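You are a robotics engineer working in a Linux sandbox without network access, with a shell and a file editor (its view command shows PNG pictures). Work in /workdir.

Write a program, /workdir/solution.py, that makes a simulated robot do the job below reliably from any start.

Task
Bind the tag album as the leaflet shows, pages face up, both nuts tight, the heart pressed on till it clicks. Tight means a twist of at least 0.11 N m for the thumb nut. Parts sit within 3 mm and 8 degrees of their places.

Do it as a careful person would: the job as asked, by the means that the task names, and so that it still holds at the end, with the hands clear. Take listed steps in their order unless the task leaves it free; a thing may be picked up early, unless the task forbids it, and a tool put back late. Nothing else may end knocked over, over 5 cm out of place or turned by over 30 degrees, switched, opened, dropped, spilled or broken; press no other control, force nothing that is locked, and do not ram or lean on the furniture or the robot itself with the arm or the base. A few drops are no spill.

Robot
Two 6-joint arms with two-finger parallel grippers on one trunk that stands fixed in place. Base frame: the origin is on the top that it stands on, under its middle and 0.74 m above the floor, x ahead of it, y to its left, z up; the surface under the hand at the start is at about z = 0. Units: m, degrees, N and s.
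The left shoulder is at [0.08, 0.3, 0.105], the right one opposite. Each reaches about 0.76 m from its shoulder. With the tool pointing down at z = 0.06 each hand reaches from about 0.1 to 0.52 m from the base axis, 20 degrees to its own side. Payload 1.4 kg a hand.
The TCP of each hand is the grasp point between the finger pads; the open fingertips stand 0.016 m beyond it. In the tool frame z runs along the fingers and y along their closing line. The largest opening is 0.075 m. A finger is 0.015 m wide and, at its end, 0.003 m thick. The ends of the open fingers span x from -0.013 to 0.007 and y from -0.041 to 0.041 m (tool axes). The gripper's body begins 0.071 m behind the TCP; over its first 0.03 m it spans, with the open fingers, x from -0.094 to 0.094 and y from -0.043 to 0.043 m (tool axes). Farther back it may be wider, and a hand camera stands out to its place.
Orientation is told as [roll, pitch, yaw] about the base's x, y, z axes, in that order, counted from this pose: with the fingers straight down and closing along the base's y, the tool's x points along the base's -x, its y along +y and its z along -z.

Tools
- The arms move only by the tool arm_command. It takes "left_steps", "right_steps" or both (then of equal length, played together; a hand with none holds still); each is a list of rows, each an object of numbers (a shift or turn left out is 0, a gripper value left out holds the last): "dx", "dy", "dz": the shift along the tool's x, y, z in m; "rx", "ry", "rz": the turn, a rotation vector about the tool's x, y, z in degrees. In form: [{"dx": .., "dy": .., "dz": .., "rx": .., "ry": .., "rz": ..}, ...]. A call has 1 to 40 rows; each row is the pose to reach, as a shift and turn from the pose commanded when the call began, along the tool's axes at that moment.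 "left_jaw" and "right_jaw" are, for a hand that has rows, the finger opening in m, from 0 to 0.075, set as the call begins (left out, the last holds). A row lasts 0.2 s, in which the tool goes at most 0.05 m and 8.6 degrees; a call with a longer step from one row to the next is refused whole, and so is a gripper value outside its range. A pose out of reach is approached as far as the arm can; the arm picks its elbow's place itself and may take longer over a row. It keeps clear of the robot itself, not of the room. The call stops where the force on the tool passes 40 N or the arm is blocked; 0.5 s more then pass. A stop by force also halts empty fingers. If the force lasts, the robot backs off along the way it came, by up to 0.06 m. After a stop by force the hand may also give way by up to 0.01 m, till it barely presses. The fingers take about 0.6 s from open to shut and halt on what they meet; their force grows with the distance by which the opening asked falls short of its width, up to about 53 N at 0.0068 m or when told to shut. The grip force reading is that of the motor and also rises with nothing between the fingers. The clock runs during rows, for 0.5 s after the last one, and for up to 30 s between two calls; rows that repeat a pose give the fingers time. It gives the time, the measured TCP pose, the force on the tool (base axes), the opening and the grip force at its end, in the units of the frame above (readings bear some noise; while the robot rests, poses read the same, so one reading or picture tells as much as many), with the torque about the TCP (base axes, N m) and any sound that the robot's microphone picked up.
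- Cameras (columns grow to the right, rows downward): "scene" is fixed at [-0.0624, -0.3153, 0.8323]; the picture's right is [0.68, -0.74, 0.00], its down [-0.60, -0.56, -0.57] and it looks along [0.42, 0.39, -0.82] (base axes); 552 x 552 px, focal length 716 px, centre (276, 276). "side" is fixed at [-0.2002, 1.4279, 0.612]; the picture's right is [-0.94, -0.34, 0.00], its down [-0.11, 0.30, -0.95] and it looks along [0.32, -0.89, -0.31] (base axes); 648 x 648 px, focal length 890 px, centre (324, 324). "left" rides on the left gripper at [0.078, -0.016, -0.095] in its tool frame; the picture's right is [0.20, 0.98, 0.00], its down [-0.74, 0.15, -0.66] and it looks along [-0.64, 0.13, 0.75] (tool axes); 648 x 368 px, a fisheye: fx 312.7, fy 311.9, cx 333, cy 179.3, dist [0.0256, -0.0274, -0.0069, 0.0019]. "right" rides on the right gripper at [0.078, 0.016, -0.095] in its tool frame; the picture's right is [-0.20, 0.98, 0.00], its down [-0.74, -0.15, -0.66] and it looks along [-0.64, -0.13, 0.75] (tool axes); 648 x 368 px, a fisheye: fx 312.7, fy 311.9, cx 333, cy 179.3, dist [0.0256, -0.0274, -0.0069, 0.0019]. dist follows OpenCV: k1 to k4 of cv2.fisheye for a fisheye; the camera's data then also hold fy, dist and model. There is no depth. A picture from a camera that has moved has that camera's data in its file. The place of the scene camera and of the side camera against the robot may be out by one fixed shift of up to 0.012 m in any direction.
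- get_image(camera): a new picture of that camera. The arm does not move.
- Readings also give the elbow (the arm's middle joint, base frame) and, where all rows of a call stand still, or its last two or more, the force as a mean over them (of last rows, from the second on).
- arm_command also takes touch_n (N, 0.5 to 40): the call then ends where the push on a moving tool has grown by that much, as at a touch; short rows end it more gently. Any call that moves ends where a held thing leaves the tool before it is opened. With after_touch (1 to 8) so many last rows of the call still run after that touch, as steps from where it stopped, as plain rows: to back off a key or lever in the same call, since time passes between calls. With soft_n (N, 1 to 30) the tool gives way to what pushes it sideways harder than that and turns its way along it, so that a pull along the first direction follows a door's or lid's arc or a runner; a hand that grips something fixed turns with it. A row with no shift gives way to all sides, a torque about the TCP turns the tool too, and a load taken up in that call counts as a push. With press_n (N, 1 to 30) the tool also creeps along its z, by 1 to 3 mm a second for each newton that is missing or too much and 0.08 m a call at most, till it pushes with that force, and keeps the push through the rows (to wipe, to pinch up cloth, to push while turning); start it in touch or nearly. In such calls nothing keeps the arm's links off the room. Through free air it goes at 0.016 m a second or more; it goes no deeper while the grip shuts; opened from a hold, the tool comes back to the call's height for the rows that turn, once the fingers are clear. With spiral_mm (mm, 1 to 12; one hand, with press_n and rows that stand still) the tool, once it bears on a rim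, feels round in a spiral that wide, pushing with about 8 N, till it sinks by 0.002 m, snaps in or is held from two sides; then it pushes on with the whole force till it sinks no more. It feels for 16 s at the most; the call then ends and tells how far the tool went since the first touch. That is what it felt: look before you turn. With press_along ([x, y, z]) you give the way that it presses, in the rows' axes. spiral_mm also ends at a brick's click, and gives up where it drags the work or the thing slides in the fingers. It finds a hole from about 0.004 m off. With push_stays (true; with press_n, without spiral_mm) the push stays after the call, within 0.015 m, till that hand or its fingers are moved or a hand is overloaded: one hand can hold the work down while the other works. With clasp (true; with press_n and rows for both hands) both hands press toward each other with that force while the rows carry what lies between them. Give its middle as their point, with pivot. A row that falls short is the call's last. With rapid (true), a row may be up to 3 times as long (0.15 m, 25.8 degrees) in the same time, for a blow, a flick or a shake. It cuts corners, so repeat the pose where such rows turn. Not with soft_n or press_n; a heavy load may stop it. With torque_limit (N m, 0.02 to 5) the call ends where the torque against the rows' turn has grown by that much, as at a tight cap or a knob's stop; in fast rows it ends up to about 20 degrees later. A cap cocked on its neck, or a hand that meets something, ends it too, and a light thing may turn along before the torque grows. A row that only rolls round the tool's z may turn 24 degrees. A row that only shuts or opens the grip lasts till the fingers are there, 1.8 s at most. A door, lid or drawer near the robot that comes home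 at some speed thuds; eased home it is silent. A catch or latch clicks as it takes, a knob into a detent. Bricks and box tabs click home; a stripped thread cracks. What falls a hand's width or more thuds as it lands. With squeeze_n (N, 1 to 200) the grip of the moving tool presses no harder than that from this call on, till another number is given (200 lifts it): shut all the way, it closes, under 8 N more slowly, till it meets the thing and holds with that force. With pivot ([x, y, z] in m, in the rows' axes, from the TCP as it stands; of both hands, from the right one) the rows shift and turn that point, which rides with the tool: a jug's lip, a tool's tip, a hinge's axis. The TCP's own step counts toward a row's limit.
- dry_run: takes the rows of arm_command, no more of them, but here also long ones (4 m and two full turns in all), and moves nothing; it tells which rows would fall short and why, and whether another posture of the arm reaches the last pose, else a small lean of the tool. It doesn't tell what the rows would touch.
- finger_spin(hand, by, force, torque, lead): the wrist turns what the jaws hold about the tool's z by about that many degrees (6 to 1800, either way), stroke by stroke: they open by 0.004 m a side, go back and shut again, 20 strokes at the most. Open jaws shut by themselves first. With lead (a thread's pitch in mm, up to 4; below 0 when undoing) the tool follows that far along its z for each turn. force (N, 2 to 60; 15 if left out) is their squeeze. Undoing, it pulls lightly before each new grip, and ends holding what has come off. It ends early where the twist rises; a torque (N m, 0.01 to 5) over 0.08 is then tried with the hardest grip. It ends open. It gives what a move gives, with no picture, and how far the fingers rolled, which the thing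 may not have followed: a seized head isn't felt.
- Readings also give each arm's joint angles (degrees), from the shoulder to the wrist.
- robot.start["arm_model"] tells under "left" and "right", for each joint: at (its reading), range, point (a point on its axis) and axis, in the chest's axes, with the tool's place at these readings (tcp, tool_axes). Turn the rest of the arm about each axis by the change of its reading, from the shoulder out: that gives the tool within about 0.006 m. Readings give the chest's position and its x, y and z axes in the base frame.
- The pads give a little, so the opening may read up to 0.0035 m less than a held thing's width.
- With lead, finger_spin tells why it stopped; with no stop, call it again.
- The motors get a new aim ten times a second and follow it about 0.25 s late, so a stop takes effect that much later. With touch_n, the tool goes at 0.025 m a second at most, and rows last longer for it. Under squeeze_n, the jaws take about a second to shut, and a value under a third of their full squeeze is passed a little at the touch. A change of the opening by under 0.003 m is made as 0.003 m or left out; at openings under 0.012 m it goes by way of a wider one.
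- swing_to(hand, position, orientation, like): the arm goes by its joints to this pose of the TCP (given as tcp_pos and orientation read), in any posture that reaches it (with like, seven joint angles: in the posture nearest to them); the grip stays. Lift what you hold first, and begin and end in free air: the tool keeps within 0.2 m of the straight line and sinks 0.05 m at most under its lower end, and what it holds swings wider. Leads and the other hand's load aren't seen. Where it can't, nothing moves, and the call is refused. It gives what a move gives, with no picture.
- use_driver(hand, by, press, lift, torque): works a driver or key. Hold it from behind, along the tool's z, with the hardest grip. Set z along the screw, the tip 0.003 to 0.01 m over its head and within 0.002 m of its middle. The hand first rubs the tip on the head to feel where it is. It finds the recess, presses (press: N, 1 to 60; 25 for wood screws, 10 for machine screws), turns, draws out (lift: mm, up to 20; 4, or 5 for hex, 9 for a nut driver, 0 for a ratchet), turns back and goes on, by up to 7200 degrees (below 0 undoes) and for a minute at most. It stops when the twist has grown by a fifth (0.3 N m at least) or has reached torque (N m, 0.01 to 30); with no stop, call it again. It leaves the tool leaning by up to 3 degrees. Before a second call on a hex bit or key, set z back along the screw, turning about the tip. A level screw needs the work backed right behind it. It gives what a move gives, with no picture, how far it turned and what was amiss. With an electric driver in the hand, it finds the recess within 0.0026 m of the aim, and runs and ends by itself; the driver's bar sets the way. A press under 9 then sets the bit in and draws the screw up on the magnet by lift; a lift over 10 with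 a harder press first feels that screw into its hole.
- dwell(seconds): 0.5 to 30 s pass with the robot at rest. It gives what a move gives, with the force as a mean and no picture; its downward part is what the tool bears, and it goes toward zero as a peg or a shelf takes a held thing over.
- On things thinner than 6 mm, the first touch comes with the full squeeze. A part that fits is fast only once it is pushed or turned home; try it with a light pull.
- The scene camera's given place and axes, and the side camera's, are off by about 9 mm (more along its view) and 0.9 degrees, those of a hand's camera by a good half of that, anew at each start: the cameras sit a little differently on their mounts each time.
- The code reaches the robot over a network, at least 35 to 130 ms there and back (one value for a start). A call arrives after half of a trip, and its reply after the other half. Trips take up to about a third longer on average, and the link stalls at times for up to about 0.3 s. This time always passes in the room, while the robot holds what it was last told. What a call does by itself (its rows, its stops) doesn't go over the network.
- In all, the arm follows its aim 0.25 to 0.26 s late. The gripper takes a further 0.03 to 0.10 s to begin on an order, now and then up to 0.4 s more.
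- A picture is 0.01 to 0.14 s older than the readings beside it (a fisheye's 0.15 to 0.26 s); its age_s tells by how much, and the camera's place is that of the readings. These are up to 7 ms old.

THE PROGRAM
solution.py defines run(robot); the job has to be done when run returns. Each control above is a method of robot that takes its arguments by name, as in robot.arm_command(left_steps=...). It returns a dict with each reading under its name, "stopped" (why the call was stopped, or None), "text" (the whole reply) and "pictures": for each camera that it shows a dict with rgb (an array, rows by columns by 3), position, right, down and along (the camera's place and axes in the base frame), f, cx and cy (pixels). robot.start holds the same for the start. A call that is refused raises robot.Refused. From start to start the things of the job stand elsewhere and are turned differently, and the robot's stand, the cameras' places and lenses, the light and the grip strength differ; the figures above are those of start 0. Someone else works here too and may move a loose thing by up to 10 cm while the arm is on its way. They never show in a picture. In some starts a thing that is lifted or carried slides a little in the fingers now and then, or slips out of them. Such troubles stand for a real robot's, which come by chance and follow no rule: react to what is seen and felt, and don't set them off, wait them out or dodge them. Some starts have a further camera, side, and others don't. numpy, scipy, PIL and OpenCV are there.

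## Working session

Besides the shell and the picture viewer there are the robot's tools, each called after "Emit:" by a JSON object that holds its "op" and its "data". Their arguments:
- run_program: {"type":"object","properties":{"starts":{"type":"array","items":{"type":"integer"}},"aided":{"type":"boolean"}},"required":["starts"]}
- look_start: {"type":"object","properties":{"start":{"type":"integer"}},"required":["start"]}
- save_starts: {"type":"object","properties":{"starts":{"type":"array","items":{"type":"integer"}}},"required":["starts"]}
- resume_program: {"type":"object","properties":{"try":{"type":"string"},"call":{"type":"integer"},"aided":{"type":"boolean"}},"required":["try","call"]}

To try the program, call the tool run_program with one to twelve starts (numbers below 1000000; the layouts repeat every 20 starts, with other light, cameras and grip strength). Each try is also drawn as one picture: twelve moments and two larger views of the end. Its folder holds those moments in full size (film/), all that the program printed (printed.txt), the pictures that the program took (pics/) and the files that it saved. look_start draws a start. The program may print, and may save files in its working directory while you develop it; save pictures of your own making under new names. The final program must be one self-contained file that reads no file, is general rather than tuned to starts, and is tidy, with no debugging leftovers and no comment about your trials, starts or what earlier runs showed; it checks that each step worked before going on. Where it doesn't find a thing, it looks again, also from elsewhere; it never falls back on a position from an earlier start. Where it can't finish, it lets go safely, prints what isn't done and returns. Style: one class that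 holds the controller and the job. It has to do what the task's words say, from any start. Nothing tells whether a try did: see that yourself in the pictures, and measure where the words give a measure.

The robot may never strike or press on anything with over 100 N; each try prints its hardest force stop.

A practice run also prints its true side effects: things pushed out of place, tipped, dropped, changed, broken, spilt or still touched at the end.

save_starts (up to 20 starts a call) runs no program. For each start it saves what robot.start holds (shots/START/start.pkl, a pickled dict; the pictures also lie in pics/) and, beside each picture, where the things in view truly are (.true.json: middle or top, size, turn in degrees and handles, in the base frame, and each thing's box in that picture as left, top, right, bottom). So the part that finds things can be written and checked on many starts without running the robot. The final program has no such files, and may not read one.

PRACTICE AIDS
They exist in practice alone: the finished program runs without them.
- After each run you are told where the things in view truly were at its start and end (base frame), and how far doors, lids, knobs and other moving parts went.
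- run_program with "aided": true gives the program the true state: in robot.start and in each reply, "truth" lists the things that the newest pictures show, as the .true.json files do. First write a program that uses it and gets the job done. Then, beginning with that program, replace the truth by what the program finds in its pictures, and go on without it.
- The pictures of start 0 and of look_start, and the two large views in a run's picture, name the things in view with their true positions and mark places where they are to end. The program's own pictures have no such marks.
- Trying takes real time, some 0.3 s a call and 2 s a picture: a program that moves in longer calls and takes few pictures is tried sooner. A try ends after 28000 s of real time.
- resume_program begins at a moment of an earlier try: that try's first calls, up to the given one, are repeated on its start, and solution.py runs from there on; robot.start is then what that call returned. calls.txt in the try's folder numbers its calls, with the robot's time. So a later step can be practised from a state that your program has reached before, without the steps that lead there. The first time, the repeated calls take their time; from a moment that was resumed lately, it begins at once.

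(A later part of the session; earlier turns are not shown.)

```bash
cd /workdir; sed -n 381,740p src/e_job.py
```

```text
        """A view from the arm's camera. The first clear one also tells how the camera sits on the tool."""
        view = make_view(self.robot.get_image(camera=arm.name)['pictures'][arm.name])
        if arm.mount is None:
            mount, share = fit_fingers(view, inv(arm.read) @ view.pose, arm.opening)
            if share < .6:
                raise Setback(f'the {arm.name} camera does not show the fingers clearly')
            arm.mount = mount
        hide_hand(view, arm.mount, arm.opening)
        return view

    def locate(self, arm, view, near, unsure=None):
        """Corrects the view's pose by the things at rest, of which one may have been moved. Tells if it worked.

        The last tries do without those loose things that have had the most say.
        """
        def settle_on(pose):
            view.pose = pose
            if arm.held:
                arm.held.pose = pose @ inv(arm.mount) @ inv(arm.grip)

        resting, expected, fixed = self.known(arm.held, unsure), view.pose, len(self.fixed)
        for attempt, rough in enumerate((False, True, False, False) if near else (True,)):
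            settle_on(expected)
            if rough:
                settle_on(inv(fit_patches(view, resting)) @ expected)
            spread = CAMERA_SIGMA if rough else sigma(3, 3, .6, .6)
            shift, agree, visible = fit(view, self.known(), resting, view.pose, spread, (7, 4, 2.5, 2))
            trusted = np.arange(len(resting)) != fixed + np.argmax(visible[fixed:] - 1.8 * agree[fixed:])
            if (agree[trusted].sum() > max(17, .55 * visible[trusted].sum())
                    and agree[:fixed].sum() > .4 * visible[:fixed].sum() - 4):
                settle_on(inv(shift) @ view.pose)
                return True
            if attempt:
                del resting[fixed + np.argmax(agree[fixed:])]
        settle_on(expected)
        return False

    def look(self, arm, unsure=None):
        """A picture that tells where the tool is, and how a held part sits in it."""
        view = self.picture(arm)
        view.pose = self.tool(arm) @ arm.mount
        if arm.held and arm.opening < arm.held.width - 6:
            raise Setback(f'the {arm.held.name} is not in the fingers')
        if not self.locate(arm, view, len(arm.sightings) > 1, unsure):
            raise Setback(f'the {arm.name} camera cannot make out the kit')
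        self.learn(arm, view.pose @ inv(arm.mount))
        if arm.held:
            self.check_grip(arm, view)
        return view

    def check_grip(self, arm, view):
        """Sees whether the held part has slid. A small part's distance from the camera tells little."""
        part, expected = arm.held, arm.held.pose
        if not (self.follow(view, part) or self.refit(view, part, .3 * part.slide, (3, 2), .35)):
            raise Setback(f'the {part.name} has shifted in the fingers')
        slid, ray = gap(expected, part.pose), expected[:3, 3] - view.pose[:3, 3]
        if norm(np.cross(slid[:3], ray)) / norm(ray) + 12 * norm(slid[3:]) < part.blur:
            part.pose = expected
        arm.grip = inv(part.pose) @ view.pose @ inv(arm.mount)

    def refit(self, view, part, spread, reaches=(10, 6, 3, 2, 2), least=.55, pivot=None):
        """Corrects a part's pose by the picture. Gives the share of its edges that agree, if it is there."""
        pivot = part.pose if pivot is None else pivot
        shift, (agree,), (visible,) = fit(view, self.known(), [part], pivot, spread, reaches)
        if agree < least * max(visible, 14):
            return 0
        part.pose = shift @ part.pose
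        return agree / visible

    def follow(self, view, part):
        """Like refit, for a part that may have slid or tipped."""
        return self.refit(view, part, part.slide, (5, 3, 2, 2)) or self.refit(view, part, 3.3 * part.slide, FAR)

    def see(self, view, part):
        """Like refit, for a loose part. One that rests on the board or on a seat is taken to lie just so."""
        rest, plan = rest_of(part), plan_of(part)
        spread = (part.spread if rest is part.rests[0] else TURNED) * ([1, 1, 1, 2, 5, 1] if tilt(plan) > 8 else 1)
        share = self.refit(view, part, spread, least=.3 if may_be_upset(part) else .55, pivot=plan)
        if share and may_be_upset(part):
            share += .42 - 2.5 * mismatch(view, self.known(part), part)
        if share < .55 or not looks_like(view, self.known(part), part):
            return 0
        plan = part.pose @ inv(rest)
        for level in (0, SEAT):
            if tilt(plan) < 3 and abs(plan[2, 3] - level) < 1.6:
                flat = frame(*plan[:2, 3], level, heading(plan))
                part.pose = flat @ rest
                self.refit(view, part, np.minimum(spread, sigma(2, .02, .02, 2)), (4, 2), pivot=flat)
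        return share

    def find_board(self):
        album = self.nest.shape + self.back.shape
        for (x, y, yaw), arm in product(((300, 250, -70), (260, 130, -40), (360, 330, -50)), self.arms):
            self.travel(arm, frame(x, y * arm.side, 150, yaw * arm.side, -6) @ DOWN, 75)
            try:
                view = self.picture(arm)
            except Setback:
                continue
            camera = view.pose = arm.read @ arm.mount
            for pose in spot(view, album, frame(z=11), range(-40, 41, 8), [], overhead(350, 0, 600, 900, 2.5)):
                view.pose = NEST @ inv(pose) @ camera
                if self.locate(arm, view, False):
                    yaw = heading(camera @ inv(view.pose))
                    x, y, _ = camera[:3, 3] - apply(frame(yaw=yaw), view.pose[:3, 3])
                    self.origin = frame(x, y, 11, yaw)
                    self.learn(arm, view.pose @ inv(arm.mount))
                    return
            self.park(arm)
        raise Setback('the kit board is nowhere to be seen')

    def scan(self, arm, place, parts, anywhere=True):
        """Takes the arm to where its camera has a place of the board well in view, and seeks these parts.

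        After each setback it looks from another side, and at a part that leans steeply from well round it.
        """
        target = apply(self.origin, [*place, 0])
        toward = (target - arm.chain.points[0])[:2]
        short = norm(toward) - np.clip(norm(toward) - 30, 190, 370)
        steep = any(part.pose is not None and tilt(plan_of(part)) > 35 for part in parts)
        aside = arm.side * (-60 if steep else (0, -20, -60, 20)[sum(part.setbacks for part in parts) % 4])
        yaw = np.degrees(np.arctan2(toward[1], toward[0])) + aside
        x, y, _ = target - apply(frame(yaw=yaw), [short, 0, 0])
        try:
            self.clear_for(arm)
            self.travel(arm, self.over(arm, frame(max(x, 200), y, 135, yaw, np.clip(5 - short / 6, -25, 0)) @ DOWN), 75)
            view = self.look(arm, *parts[:1])
        except Setback:
            return False
        return all([self.search(view, part, anywhere) for part in parts])

    @staticmethod
    def choose(part, poses, judge):
        """Gives the part that pose, as corrected by the judge, which is judged best, or none. Tells the verdict."""
        verdicts = [(0, None)]
        for part.pose in poses:
            verdicts.append((judge(), part.pose))
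        verdict, part.pose = max(verdicts, key=lambda one: one[0])
        return verdict

    def guesses(self, view, part, others, by_edges, height):
        """Poses in which a part may lie, on the board, on other things or rolled against them."""
        camera, rest, poses = view.pose[:3, 3], part.rests[0], []
        for pose in spot(view, part.shape, rest, part.headings, others, overhead(-15, 0, 342, 620, 1.5), by_edges):
            plan = pose @ inv(rest)
            for level in (-11, 0, SEAT, 15, 22, 29, 36):
                x, y, _ = plan[:3, 3] + (camera - plan[:3, 3]) * level / (camera[2] - part.shape[-1].high)
                place = frame(x, y, 0, heading(plan))
                lying = dropped(part, place, height)
                if abs(lying[2, 3] - rest[2, 3] - level) < 4.5:
                    poses.append(lying)
                if level == 0 and tilt(lying @ inv(rest)) > 2:
                    poses.append(pose)
                if level == 0 and height(apply(place, footprint(part, 5))).max() > 3:
                    poses += [place @ frame(z=part.width / 2 * np.sin(np.radians(abs(roll))), pitch=roll)
                              for roll in part.rolls]
        return poses

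    def upsets(self, view, part):
        """Poses in which a small part may lie, any way up, wherever the picture has a stray patch of its colour."""
        height, levels, poses = self.terrain(part, 3), np.arange(-11., POST_TOP + 1), []
        for pixel in stains(view, self.known(part), part):
            ray = ground(view, np.tile(pixel, (len(levels), 1)), levels[:, None] + 7)
            for (x, y, _), level, top in zip(ray, levels, height(ray)):
                if -.5 < top - level <= .5:
                    poses += [frame(x, y, top, yaw) @ rest for rest in part.rests
                              for yaw in range(0, 360, 360 if stands_round(part, rest) else 36)]
        return poses

    def leanings(self, part, height):
        """Poses in which a sheet stands on a long edge and leans on the album."""
        patch, poses = footprint(part, 0), []
        for side, lean, y in product((1, -1), (38, 50, 62), range(-66, 67, 12)):
            rest = laid(part.shape, frame(pitch=side * lean))
            outward = (self.posts.pose @ frame(side * x, y) @ rest for x in range(20, 70))
            poses += islice((pose for pose in outward if headroom(apply(pose, patch), height) > -1), 1)
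        return poses

    def likelihood(self, view, part, height, former):
        """Corrects a part's guessed pose, and tells how well that explains the picture and rests on something.

        In doubt the part lies in its former way.
        """
        share, rest, plan = self.see(view, part), rest_of(part), plan_of(part)
        base = apply(plan, footprint(part, -1))
        room = base[:, 2] - height(base)
        if share:
            share -= .15 * lacks_holes(view, self.known(), part)
        if share < .62 or np.percentile(room, 40) < -2.5 or room.min() > 4:
            return 0
        if part.pose[0, 3] > 156 or doubles(view, self.known(part), part):
            return 0
        if stands_round(part, rest) and is_near(view, part):  # upside down, a nut shows its narrow collar
            share -= .35 * ((collar_sign(view, plan @ frame(z=NUT_HEIGHT)) < .6) != (rest is part.rests[0]))
        share -= .02 * np.clip(-np.percentile(room, 8), 0, 4) + .04 * (tilt(plan) > 12) + .12 * (rest is not former)
        return share * .8 ** sum(norm(gap(pose, part.pose)[:3]) < 3 for pose in part.missed)

    def search(self, view, part, anywhere=True):
        """Seeks a part in this picture, first on the open board. Tells whether it was found."""
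        height, verdict, poses = self.terrain(part), 0, part.likely
        former = part.rests[0] if part.pose is None else rest_of(part)
        ways = [lambda: self.guesses(view, part, self.known(part, self.board), False, height),
                lambda: self.guesses(view, part, self.known(part), True, height),
                lambda: self.guesses(view, part, [], False, height)]
        if may_be_upset(part):
            ways.insert(0, lambda: self.upsets(view, part))
        if part.setbacks and part.width > 50:
            ways.append(lambda: self.leanings(part, height))
        for way in ways if anywhere else ways[:1]:
            if verdict < (1.15 if may_be_upset(part) else .85):
                poses = poses + [part.pose] * (part.pose is not None) + way()
                verdict, poses = self.choose(part, poses, lambda: self.likelihood(view, part, height, former)), []
        part.glimpsed = not (verdict and is_near(view, part))
        return verdict > 0

    def survey(self, parts, anywhere=True):
        """Looks over the board, from one place after another, till all these parts are found."""
        for places in (((40, 90), (20, -40)), ((-70, 170), (110, 0), (-90, -20), (90, 210))):
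            for arm, (x, y) in product(self.arms, places):
                missing = [part for part in parts if part.pose is None]
                if missing or len(arm.sightings) < 2:
                    self.scan(arm, (x, y * arm.side), missing, anywhere)

    def seek(self, part):
        """Finds a lost part, first around the hand that was at work, and makes sure of it from near by."""
        for arm in self.arms:
            if part.pose is None and not arm.parked:
                self.scan(arm, self.tool(arm)[:2, 3], [part])
        self.survey([part])
        found = part.pose
        if found is None:
            raise Setback(f'the {part.name} is nowhere to be seen')
        for arm in sorted(self.arms, key=lambda arm: -arm.side * (self.origin @ found)[1, 3]):
            part.pose = found
            if self.scan(arm, found[:2, 3], [part]) and norm(gap(found, part.pose)[:2]) < 40:
                part.glimpsed = False
                return
        part.missed = [*part.missed, found]
        raise Setback(f'the {part.name} is not where it was seen')

    # ---- planning

    def terrain(self, part, margin=1):
        """A function that tells how high the things, other than this part, stand around given points."""
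        area = overhead(0, 0, 400, 660, 1)
        drawing = draw(area, self.known(part))
        heights = cv2.dilate(drawing.heights[drawing.faces], np.ones((2 * margin + 1,) * 2))

        def height(points):
            leaflet = (points[:, 0] - 160) * 1.4
            beside = np.interp(abs(points[:, 1]), (304, 305, 340, 380), (-11, 66, 66, 115))
            kit = pick(heights, project(area, apply(inv(area.pose), points)), -11)
            return np.max([kit, leaflet, beside], 0)
        return height

    def free_stands(self, part):
        """Its poses on those of its stands where nothing else is in the part's way, the nearest first."""
        height, patch = self.terrain(part), footprint(part, 11)
        free = [stand @ rest_of(part) for stand in part.stands if headroom(apply(stand, patch), height) > -.5]
        return sorted(free, key=lambda stand: norm(gap(stand, part.pose)[:2]))

    def reaches(self, arm, tool, room):
        """Whether the arm has this much leeway at a pose and just above it."""
        try:
            read = self.as_read(arm, tool)
        except Setback:
            return False
        return all(leeway(arm.chain, raised(read, up)) > room for up in (25, 0))

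    def keeps_clear(self, arm, tool, opening):
        """Whether the way to a pose, and a little around it, keeps the robot clear of itself."""
        self.clear_for(arm)
        read, margin = self.as_read(arm, tool), 6 + max(0, opening - arm.opening) / 2
        try:
            poses = self.route(arm, read)[1:]
        except Setback:
            return False
        around = [frame(-6) @ read, read @ frame(y=margin), read @ frame(y=-margin)]
        poses += around + [raised(pose, 30) for pose in around]
        return 'every row is in reach' in self.robot.dry_run(**self.rows(arm, poses))['text']

    def sweep(self, arm, seat):
        """The longest run of headings, clockwise, through which the arm can roll the tool over a nut's seat."""
        def tool(yaw):
            return seat @ frame(z=24, yaw=yaw) @ DOWN

        outward = apply(self.origin, seat[:3, 3]) - arm.chain.points[0]
        middle = np.degrees(np.arctan2(outward[1], outward[0])) - heading(self.origin)
        runs = groupby(middle - 7.5 * np.arange(-15, 16), lambda yaw: self.reaches(arm, tool(yaw), 2))
        run = max((list(yaws) for reached, yaws in runs if reached), key=len, default=[])
        while run and not all(self.keeps_clear(arm, tool(yaw), 36) for yaw in (run[0], run[len(run) // 2], run[-1])):
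            run = run[2:-2]
        return np.array(run)

    def way(self, part, start, ends, choice, arms, openings=None, height=None):
        """An arm, a grip, an opening and one of the ends with which the part can be carried from the start.

        A grip that has been tried twice gives way to the others.
        """
        height, tried = height or self.terrain(part), set()
        for opening in openings or np.add(part.width, OPEN_BY):
            free = free_grips(part, start, choice, opening, height)[:80]
            free.sort(key=lambda entry: sum(np.allclose(entry[1], used, atol=.1) for used in part.used) // 2)
            for room, (number, grip), arm in product((12, 4), free, arms):
                if (arm.name, number) in tried or not self.reaches(arm, start @ grip, room):
                    continue
                roomy = (end for end in ends if headroom(apply(end @ grip, BODY), height) > 0)
                end = next((end for end in roomy if self.reaches(arm, end @ grip, room)), None)
                if end is not None:
                    if all(self.keeps_clear(arm, place @ grip, opening) for place in (start, end)):
                        return Record(arm=arm, grip=grip, opening=opening, end=end)
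                    tried.add((arm.name, number))
        return None

    # ---- handling

    def take(self, part, way, rise=22):
        """Looks at the part once more, grips it and lifts it."""
        if way is None:
            raise Setback(f'the {part.name} is out of reach')
        arm, grip, part.used = way.arm, way.grip, [*part.used, way.grip]
        self.travel(arm, self.as_read(arm, raised(part.pose @ grip, 25)), way.opening)
        for _ in range(5):
            view = self.look(arm)
            if not self.see(view, part):
                part.missed = [*part.missed, part.pose]
                self.search(view, part)
                raise Setback(f'the {part.name} is not where it was seen')
            miss = untwist(inv(self.tool(arm)) @ part.pose @ grip)
            if norm(miss[:2]) < 1.2 and abs(miss[2]) < .7:
                break
            self.move(arm, part.pose @ grip, .8)
        if may_be_upset(part):
            seen = part.pose
            if self.search(view, part) and part.pose[:3, 2] @ seen[:3, 2] < .9:
                raise Setback(f'the {part.name} lies otherwise than it seemed')
            part.pose, part.glimpsed = seen, False
        self.command(arm, [arm.aim] * 6, 0, squeeze_n=SQUEEZE)
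        tool = self.tool(arm)
        if not -6 < arm.opening - part.width < 2:
            part.glimpsed = True
            self.command(arm, [arm.aim] * 4, way.opening)
            raise Setback(f'the fingers have not closed on the {part.name}')
        middle = apply(inv(tool) @ part.pose, apply(grip, [0, 0, TIP - 3]))
        arm.held, arm.source, arm.engaged = part, part.pose, None if rise else part.pose
        arm.grip = inv(part.pose) @ tool @ frame(y=middle[1])  # the fingers have centred it
        if rise:
            self.move(arm, raised(tool, rise))
        self.look(arm)

    def let_go(self, arm):
        """Opens the fingers a little and lifts them clear."""
        part, arm.held = arm.held, None
        self.command(arm, [arm.aim] * 4, part.width + 12)
        self.move(arm, raised(self.tool(arm), 35), .5, 12)

    def check(self, arm, part, place):
        """Sees how a part lies that should be at this place."""
        part.pose = place
        view = self.look(arm, part)
        if not (self.choose(part, [place, *part.likely], lambda: self.refit(view, part, GUIDED, (6, 4, 3, 2, 2))) > .65
```

```bash
cd /workdir; sed -n 741,1100p src/e_job.py; cat src/f_run.py
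```

```text
                or self.choose(part, [place], lambda: self.refit(view, part, GUIDED, FAR) or self.follow(view, part))
                or self.search(view, part)):
            raise Setback(f'the {part.name} is not where it was put')

    def release(self, arm):
        """Lets go of a part on its posts or in its slot, and checks on it."""
        part = arm.held
        self.let_go(arm)
        self.check(arm, part, arm.engaged)

    def lay_by(self, arm, stand):
        """Puts the held part down on a stand."""
        lowest = apply(stand @ arm.grip, hand_points(arm.held.width + 12))[:, 2].min()
        down = raised(stand @ arm.grip, max(.5, 1 - lowest))
        self.carry(arm, raised(down, 15))
        self.command(arm, self.approach(arm, down, 4) + [self.as_read(arm, down)] * 2, touch_n=6)
        arm.held.pose = stand
        self.let_go(arm)

    def shove(self, part, choice, distance=44):
        """Pushes a part, with the shut fingers, to where there is room, if possible for one of these grips."""
        height, with_part, plan, courses = self.terrain(part), self.terrain(None), plan_of(part), []
        foot, touches = apply(plan, footprint(part, -1)), grips((90, -90, 180, 0), 0, either_way(12, 24))
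        for yaw in heading(plan) + np.arange(0, 360, 90):
            course = frame(*plan[:2, 3], 0, yaw)
            shifts = np.linspace(0, distance, 11)[:, None] * course[:3, 0]
            ahead = [(height(foot + shift) - foot[:, 2]).max() for shift in shifts]
            clutter = np.mean(height(apply(plan, footprint(part, 10)) + shifts[-1]) != 0)
            edge = apply(inv(course), foot)
            behind = course @ frame(*edge[edge[:, 0] < edge[:, 0].min() + 2].mean(0) - [12, 0, 0])
            if max(ahead) < max(0, ahead[0]) + 2.5:
                end = frame(*shifts[-1]) @ part.pose
                courses.append((clutter + (self.way(part, end, [end], choice, self.arms) is None), behind, shifts))
        for _, behind, shifts in sorted(courses, key=lambda entry: entry[0]):
            way = self.way(part, behind, [behind @ frame(distance)], touches, self.arms, [0],
                           lambda points: np.max([with_part(points), *(height(points + s) for s in shifts)], 0))
            if way:
                arm = way.arm
                self.travel(arm, self.as_read(arm, raised(behind @ way.grip, 30)), 0)
                self.look(arm)
                self.move(arm, behind @ way.grip)
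                self.command(arm, self.approach(arm, way.end @ way.grip, 6), touch_n=12)
                self.move(arm, raised(frame(*-shifts[1]) @ self.tool(arm), 30), .5)
                return

    def fetch(self, part, ends, arms, choice=None, spare=None):
        """Takes the part with a grip that suits one of the ends, by way of a stand if need be."""
        choice, spare = choice or part.grips, spare or part.spare
        way = self.way(part, part.pose, ends, choice, arms)
        if way is None:
            suitable = (stand for stand in self.free_stands(part) if self.way(part, stand, ends, choice, arms))
            for stand in islice(suitable, 20):
                detour = self.way(part, part.pose, [stand], spare, self.arms)
                if detour:
                    self.take(part, detour)
                    self.lay_by(detour.arm, stand)
                    way = self.way(part, part.pose, ends, choice, arms)
                    break
            else:
                part.missed, part.glimpsed = [*part.missed, part.pose], True
                self.shove(part, spare)
        self.take(part, way)
        return way.arm, way.end

    def set_upright(self, part):
        """Tips a part that has fallen over back, by nearly a quarter turn at a time."""
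        for _ in range(4):
            rest = rest_of(part)
            if rest is part.rests[0]:
                return
            middle, _, height = apply(rest, part.waist)
            depth = max(1.5, height - 4.5)
            steep = [grips([yaw], depth, [lean], middle=middle)[0] for yaw, lean in zip((0, 180), LEANS)]
            around = range(0, 360, 30 if stands_round(part, rest) else 180)
            spare = grips(around, depth, either_way(13, 26), middle=middle)
            tipped = inv(rest) @ laid(part.shape, frame(pitch=LEANS[1] - LEANS[0]) @ rest)
            ends = [stand @ tipped for stand in self.free_stands(part)]
            self.lay_by(*self.fetch(part, ends, self.arms, list(inv(rest) @ steep), list(inv(rest) @ spare)))
            self.seek(part)
        raise Setback(f'the {part.name} does not stay upright')

    def bring(self, arm, goal):
        """Carries the held part to a little above the goal, and looks."""
        self.carry(arm, raised(goal, 10) @ arm.grip)
        return self.look(arm)

    def align(self, arm, goal, within=.6):
        """Brings the held part to the goal, in free air."""
        for attempt in range(8):
            self.move(arm, goal @ arm.grip)
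            self.look(arm)
            beside, above = misfit(arm.held, goal)
            if beside < within + .09 * attempt and abs(above) < 1.3:
                return
        raise Setback(f'the {arm.held.name} does not come to rest over its place')

    def insert(self, arm, hover, drop, enough):
        """Aligns the held part in the air and lowers it. Where it lands on a rim, it is tried a little aside."""
        drift = np.zeros(2)
        for offset in 1.5 * DIPS[:8]:
            aim = frame(*offset) @ hover
            self.align(arm, aim)
            self.guide(arm, frame(*-drift, -drop) @ aim)
            if misfit(arm.held, hover)[1] < -enough:
                return
            drift = .8 * drift + .5 * gap(aim, arm.held.pose)[:2]
            self.move(arm, raised(self.tool(arm), 6), .5)
        raise Setback(f'the {arm.held.name} does not go into its place')

    def thread(self, arm, goal):
        """Dips the held part past the posts' ledge. Where it catches, it is lifted and dipped a little aside."""
        over, under = (raised(goal, LEDGE + rise - goal[2, 3]) for rise in (2.5, -5.5))
        drift = np.zeros(2)
        for number, offset in enumerate(DIPS):
            if hangs(arm.held) < LEDGE - 1.2:
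                return
            if number:
                self.guide(arm, frame(*offset - drift) @ over)
            self.guide(arm, frame(*offset - drift) @ under)
            drift = .8 * drift + .5 * (gap(goal, arm.held.pose)[:2] - offset)
        raise Setback(f'the {arm.held.name} catches on the posts')

    def lower(self, arm, goal, floor):
        """Slides the held part down the posts, till it lies or the fingertips are down to the floor."""
        for _ in range(3):
            tips = apply(goal @ arm.grip, hand_points(arm.held.width))[:, 2].min()
            low = raised(goal, max(0, floor - tips))
            if abs(misfit(arm.held, low)[1]) > 2.2:
                self.guide(arm, low, 4)

    def press(self, part, goal, height):
        """Presses with the shut fingers on the top, at this height, of a part that is almost home."""
        way = self.way(part, goal, [goal], grips(either_way(45, 90), height, (0, -12, -24)), self.arms, [0])
        if way is None:
            raise Setback(f'the {part.name} is out of reach')
        arm, touch = way.arm, way.grip
        over = raised(goal @ touch, max(0, misfit(part, goal)[1]) + 2)
        self.travel(arm, self.as_read(arm, raised(over, 15)), 0)
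        self.look(arm, part)
        self.move(arm, over)
        self.push(arm)
        self.move(arm, raised(goal @ touch, 38), .5)
        self.command(arm, [arm.aim] * 3, 45)
        self.check(arm, part, goal)

    def start_thread(self, arm, tip):
        """Sets the held nut on a post's tip. Once the thread has taken it, lifting it would lift the album."""
        view, nut = self.bring(arm, raised(tip, 10)), arm.held
        if collar_sign(view, nut.pose @ frame(z=NUT_HEIGHT)) > .45:
            flip = nut.rests[1]
            nut.pose, arm.grip, arm.source = nut.pose @ flip, inv(flip) @ arm.grip, arm.source @ flip
            raise Setback('the thumb nut is upside down')
        self.align(arm, raised(tip, 10), .7)
        arm.engaged = tip
        for _ in range(3):
            self.guide(arm, raised(tip, -1.5))
            beside, above = misfit(arm.held, tip)
            if beside < 1.6 and above < 2:
                break

    def roll(self, arm, seat, headings, heights):
        """Rows that roll the tool over a nut's seat, each ahead by what the joints' friction holds back."""
        reads = [self.as_read(arm, seat @ frame(z=z, yaw=yaw) @ DOWN) for yaw, z in zip(headings, heights)]
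        joints = np.array([posture(arm, read) for read in reads])
        ahead = JOINT_LAG * np.tanh(np.gradient(np.degrees(joints), axis=0) / .15)
        return [nudge(read, forward(arm.chain, at)[1] @ step) for read, at, step in zip(reads, joints, ahead)]

    def straddle(self, arm, nut, seat, yaw):
        """Brings the open fingers round a nut on its post, with their tips above the cover's label."""
        for attempt in range(6):
            view, before = self.look(arm, nut), nut.pose
            nut.pose = seat @ frame(z=(inv(seat) @ before)[2, 3])
            if self.refit(view, nut, THREADED, (8, 5, 3, 2, 2), .5):
                nut.started |= misfit(nut, seat)[1] < 4.5
            elif not nut.started:
                nut.pose = None
                raise Setback('the thumb nut has come off its post')
            tool = seat @ frame(z=TIP + max(nut.pose[2, 3] - seat[2, 3] + 4, COVER_LABEL + 1.8), yaw=yaw) @ DOWN
            miss = gap(self.tool(arm), tool)
            if norm(miss[:2]) < 1.3 + .1 * attempt and abs(miss[2]) < 1.1 + .1 * attempt:
                return
            self.move(arm, tool, .8)
        raise Setback('the fingers do not come to rest round the thumb nut')

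    def stroke(self, arm, nut, seat, headings, length=40):
        """Turns the gripped nut, so many rows at a time, till it holds; lets go and rolls back.

        Gives the twists with which it has held, beyond that of a free nut.
        """
        height, twists = self.tool(arm)[2, 3] - seat[2, 3], []
        rows = self.roll(arm, seat, headings, height - np.linspace(.3, 1, len(headings)))
        for done in range(length, len(rows) + length, length):
            reply = self.command(arm, rows[done - length:done])
            reading, free = reply[arm.name + '_wrist_torque'][2], np.median(arm.free_twists)
            if reading > free + .09:
                twists.append(reading - free)
            else:
                arm.free_twists.append(reading)
            if reply['stopped'] or len(twists) == 3:
                break
        arm.held = None
        self.command(arm, [arm.aim] * 3, nut.width + 14)
        if reply['stopped']:
            raise Setback(f"the {arm.name} arm was stopped: {reply['stopped']}")
        back = headings[:done][::-1]
        self.settle(arm, self.roll(arm, seat, back, height + 3 * np.sin(np.linspace(.1, np.pi, len(back))) ** .3), .8)
        return twists

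    # ---- the steps

    def stack(self, part, level):
        """Puts a strip or a sheet on the posts, with its foot at this height."""
        is_strip = part.width < 20
        places = [frame(POSTS[0, 0], 0, level, yaw) for yaw in (0, 180)] if is_strip else [frame(z=level)]
        ends = [self.posts.pose @ place for place in places]
        goal, lying = min(ends, key=lambda end: misfit(part, end)[0]), min(level + 4, LEDGE - 1)
        if misfit(part, goal)[0] > 3 or hangs(part) > POST_TOP - 3:
            arm, goal = self.fetch(part, ends, self.arms)
            caught = [raised(goal, LEDGE - level - abs(roll) * .7) @ frame(roll=roll) for roll in (0, 7, -7)]
            part.likely = [goal, raised(goal, POST_TOP - level), *caught]
            hover = raised(goal, POST_TOP + 2.5 - level)
            self.bring(arm, hover)
            self.insert(arm, hover, 7.2, 4.5)
        elif hangs(part) > lying:
            way = self.way(part, part.pose, [goal], part.grips, self.arms)
            self.take(part, way, 0)
            arm = way.arm
        else:
            arm = None
        if arm:
            arm.engaged = goal
            self.thread(arm, goal)
            self.lower(arm, goal, level + 6 if is_strip else level - 3)
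            self.release(arm)
        if misfit(part, goal)[0] > 2.5 or hangs(part) > lying:
            raise Setback(f'the {part.name} does not lie flat on the stack')
        part.pose = goal if is_strip else frame(*part.pose[:2, 3], level, heading(part.pose))

    def fasten(self, nut, post):
        """Sets a nut on a post and screws it down till it is tight."""
        seat = frame(*apply(self.posts.pose, post)[:2], STACK_TOP)
        sweeps = {arm.name: self.sweep(arm, seat) for arm in self.arms}
        arms = sorted(self.arms, key=lambda arm: -len(sweeps[arm.name]))
        arms = [arm for arm in arms if len(sweeps[arm.name]) > max(6, .6 * len(sweeps[arms[0].name]))]
        if not arms:
            raise Setback('the post is out of reach')
        if nut.started or misfit(nut, seat)[0] < 4:
            arm, headings = arms[0], sweeps[arms[0].name]
            self.clear_for(arm)
            self.travel(arm, self.as_read(arm, nut.pose @ frame(z=45, yaw=headings[0]) @ DOWN), nut.width + 14)
        else:
            arm, _ = self.fetch(nut, [seat @ frame(yaw=yaw) for yaw in (0, 90, -90, 180)], arms)
            headings = sweeps[arm.name]
            arm.grip = frame(yaw=headings[0] - heading(arm.grip @ DOWN)) @ arm.grip  # the nut is round
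            nut.likely = [raised(seat, POST_TOP - 1 - STACK_TOP)]
            self.start_thread(arm, nut.likely[0])
            self.stroke(arm, nut, seat, headings)
        for _ in range(500 // len(headings)):
            self.straddle(arm, nut, seat, headings[0])
            near, tries = misfit(nut, seat)[1] < 3.4, len(nut.twists) // 3
            if near and tries and np.mean(sorted(nut.twists)[-3:]) >= np.interp(tries, (2, 5), TIGHT):
                self.move(arm, raised(self.tool(arm), 35), .5, 12)
                return
            self.command(arm, [arm.aim] * 6, 0, squeeze_n=45 + 6 * tries if near else SQUEEZE)
            if arm.opening < COLLAR * 1.5:
                self.command(arm, [arm.aim] * 3, nut.width + 14)
                nut.pose, nut.started = None, False
                raise Setback('the thumb nut has come off its post')
            twists = self.stroke(arm, nut, seat, headings, 3 if near else 40)
            nut.twists = nut.twists + twists if near else []
        raise Setback('the thumb nut does not come tight')

    def pin(self, heart):
        """Sets the heart's peg into the cover's slot and presses it on."""
        slot = frame(*SLOT, SHEET + COVER_LABEL)
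        goal = self.cover.pose @ slot
        beside, above = misfit(heart, goal)
        if beside > 4 or not self.clicked and (beside > 3 or above > PEG - 1.5):
            arm, _ = self.fetch(heart, [goal], self.arms)
            self.refit(self.bring(arm, raised(goal, PEG + 6)), self.cover, sigma(1, .3, .3, 1), (4, 3, 2))
            goal, self.clicked = self.cover.pose @ slot, False
            heart.likely = [goal, raised(goal, 3)]
            self.insert(arm, raised(goal, PEG + 3), 8, 4.6)
            arm.engaged = goal
            self.command(arm, [arm.aim] * 3, 0, squeeze_n=55)
            self.push(arm)
            self.release(arm)
        if not self.clicked:
            self.press(heart, goal, HEART_HEIGHT)
        if not self.clicked or misfit(heart, goal)[0] > 4:
            raise Setback('the heart has not clicked home')

    def recover(self):
        """Frees the hands and lifts them. A part that is on its posts or in its slot is let go there."""
        for arm in self.arms:
            part = arm.held
            if part and arm.opening < part.width - 6:
                arm.held = part.pose = None
            elif part and arm.engaged is not None:
                self.release(arm)
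            elif part:
                stands = [s for s in self.free_stands(part) if self.reaches(arm, s @ arm.grip, 3)]
                self.lay_by(arm, (stands + [arm.source])[0])
                part.glimpsed = True
            if arm.read[2, 3] < TRAVEL_HEIGHT - 30:
                self.travel(arm, self.over(arm, arm.aim))

    def persist(self, step, part, *details):
        """Tries a step till it has worked."""
        for attempt in range(TRIES):
            try:
                if attempt:
                    self.recover()
                if part.pose is None or part.glimpsed:
                    self.seek(part)
                self.set_upright(part)
                return step(part, *details)
            except (Setback, self.robot.Refused) as setback:
                part.setbacks += 1
                print(f'Setback: {setback}.')
        raise Setback(f'the {part.name} could not be put in its place')

    def withdraw(self):
        """Lets go of whatever is held and takes both hands aside."""
        for _ in range(TRIES):
            try:
                self.recover()
                for arm in self.arms:
                    self.park(arm)
                return
            except (Setback, self.robot.Refused) as setback:
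                print(f'Setback: {setback}.')

    def run(self):
        steps = []
        for number, (strip, sheet) in enumerate(zip(self.strips, self.sheets)):
            level = SHEET + number * (STRIP + SHEET)
            steps += [(self.stack, strip, level), (self.stack, sheet, level + STRIP)]
        steps += [(self.fasten, nut, post) for nut, post in zip(self.nuts, POSTS)] + [(self.pin, self.heart)]
        try:
            self.find_board()
            self.survey([*self.nuts, self.heart], False)
            while steps:
                self.persist(*steps[0])
                del steps[0]
        except (Setback, self.robot.Refused) as setback:
            print(f'Stopping: {setback}.')
        self.withdraw()
        print('Not in place: ' + ', '.join(step[1].name for step in steps) + '.' if steps else 'The album is bound.')


def run(robot):
    AlbumBinder(robot).run()
```

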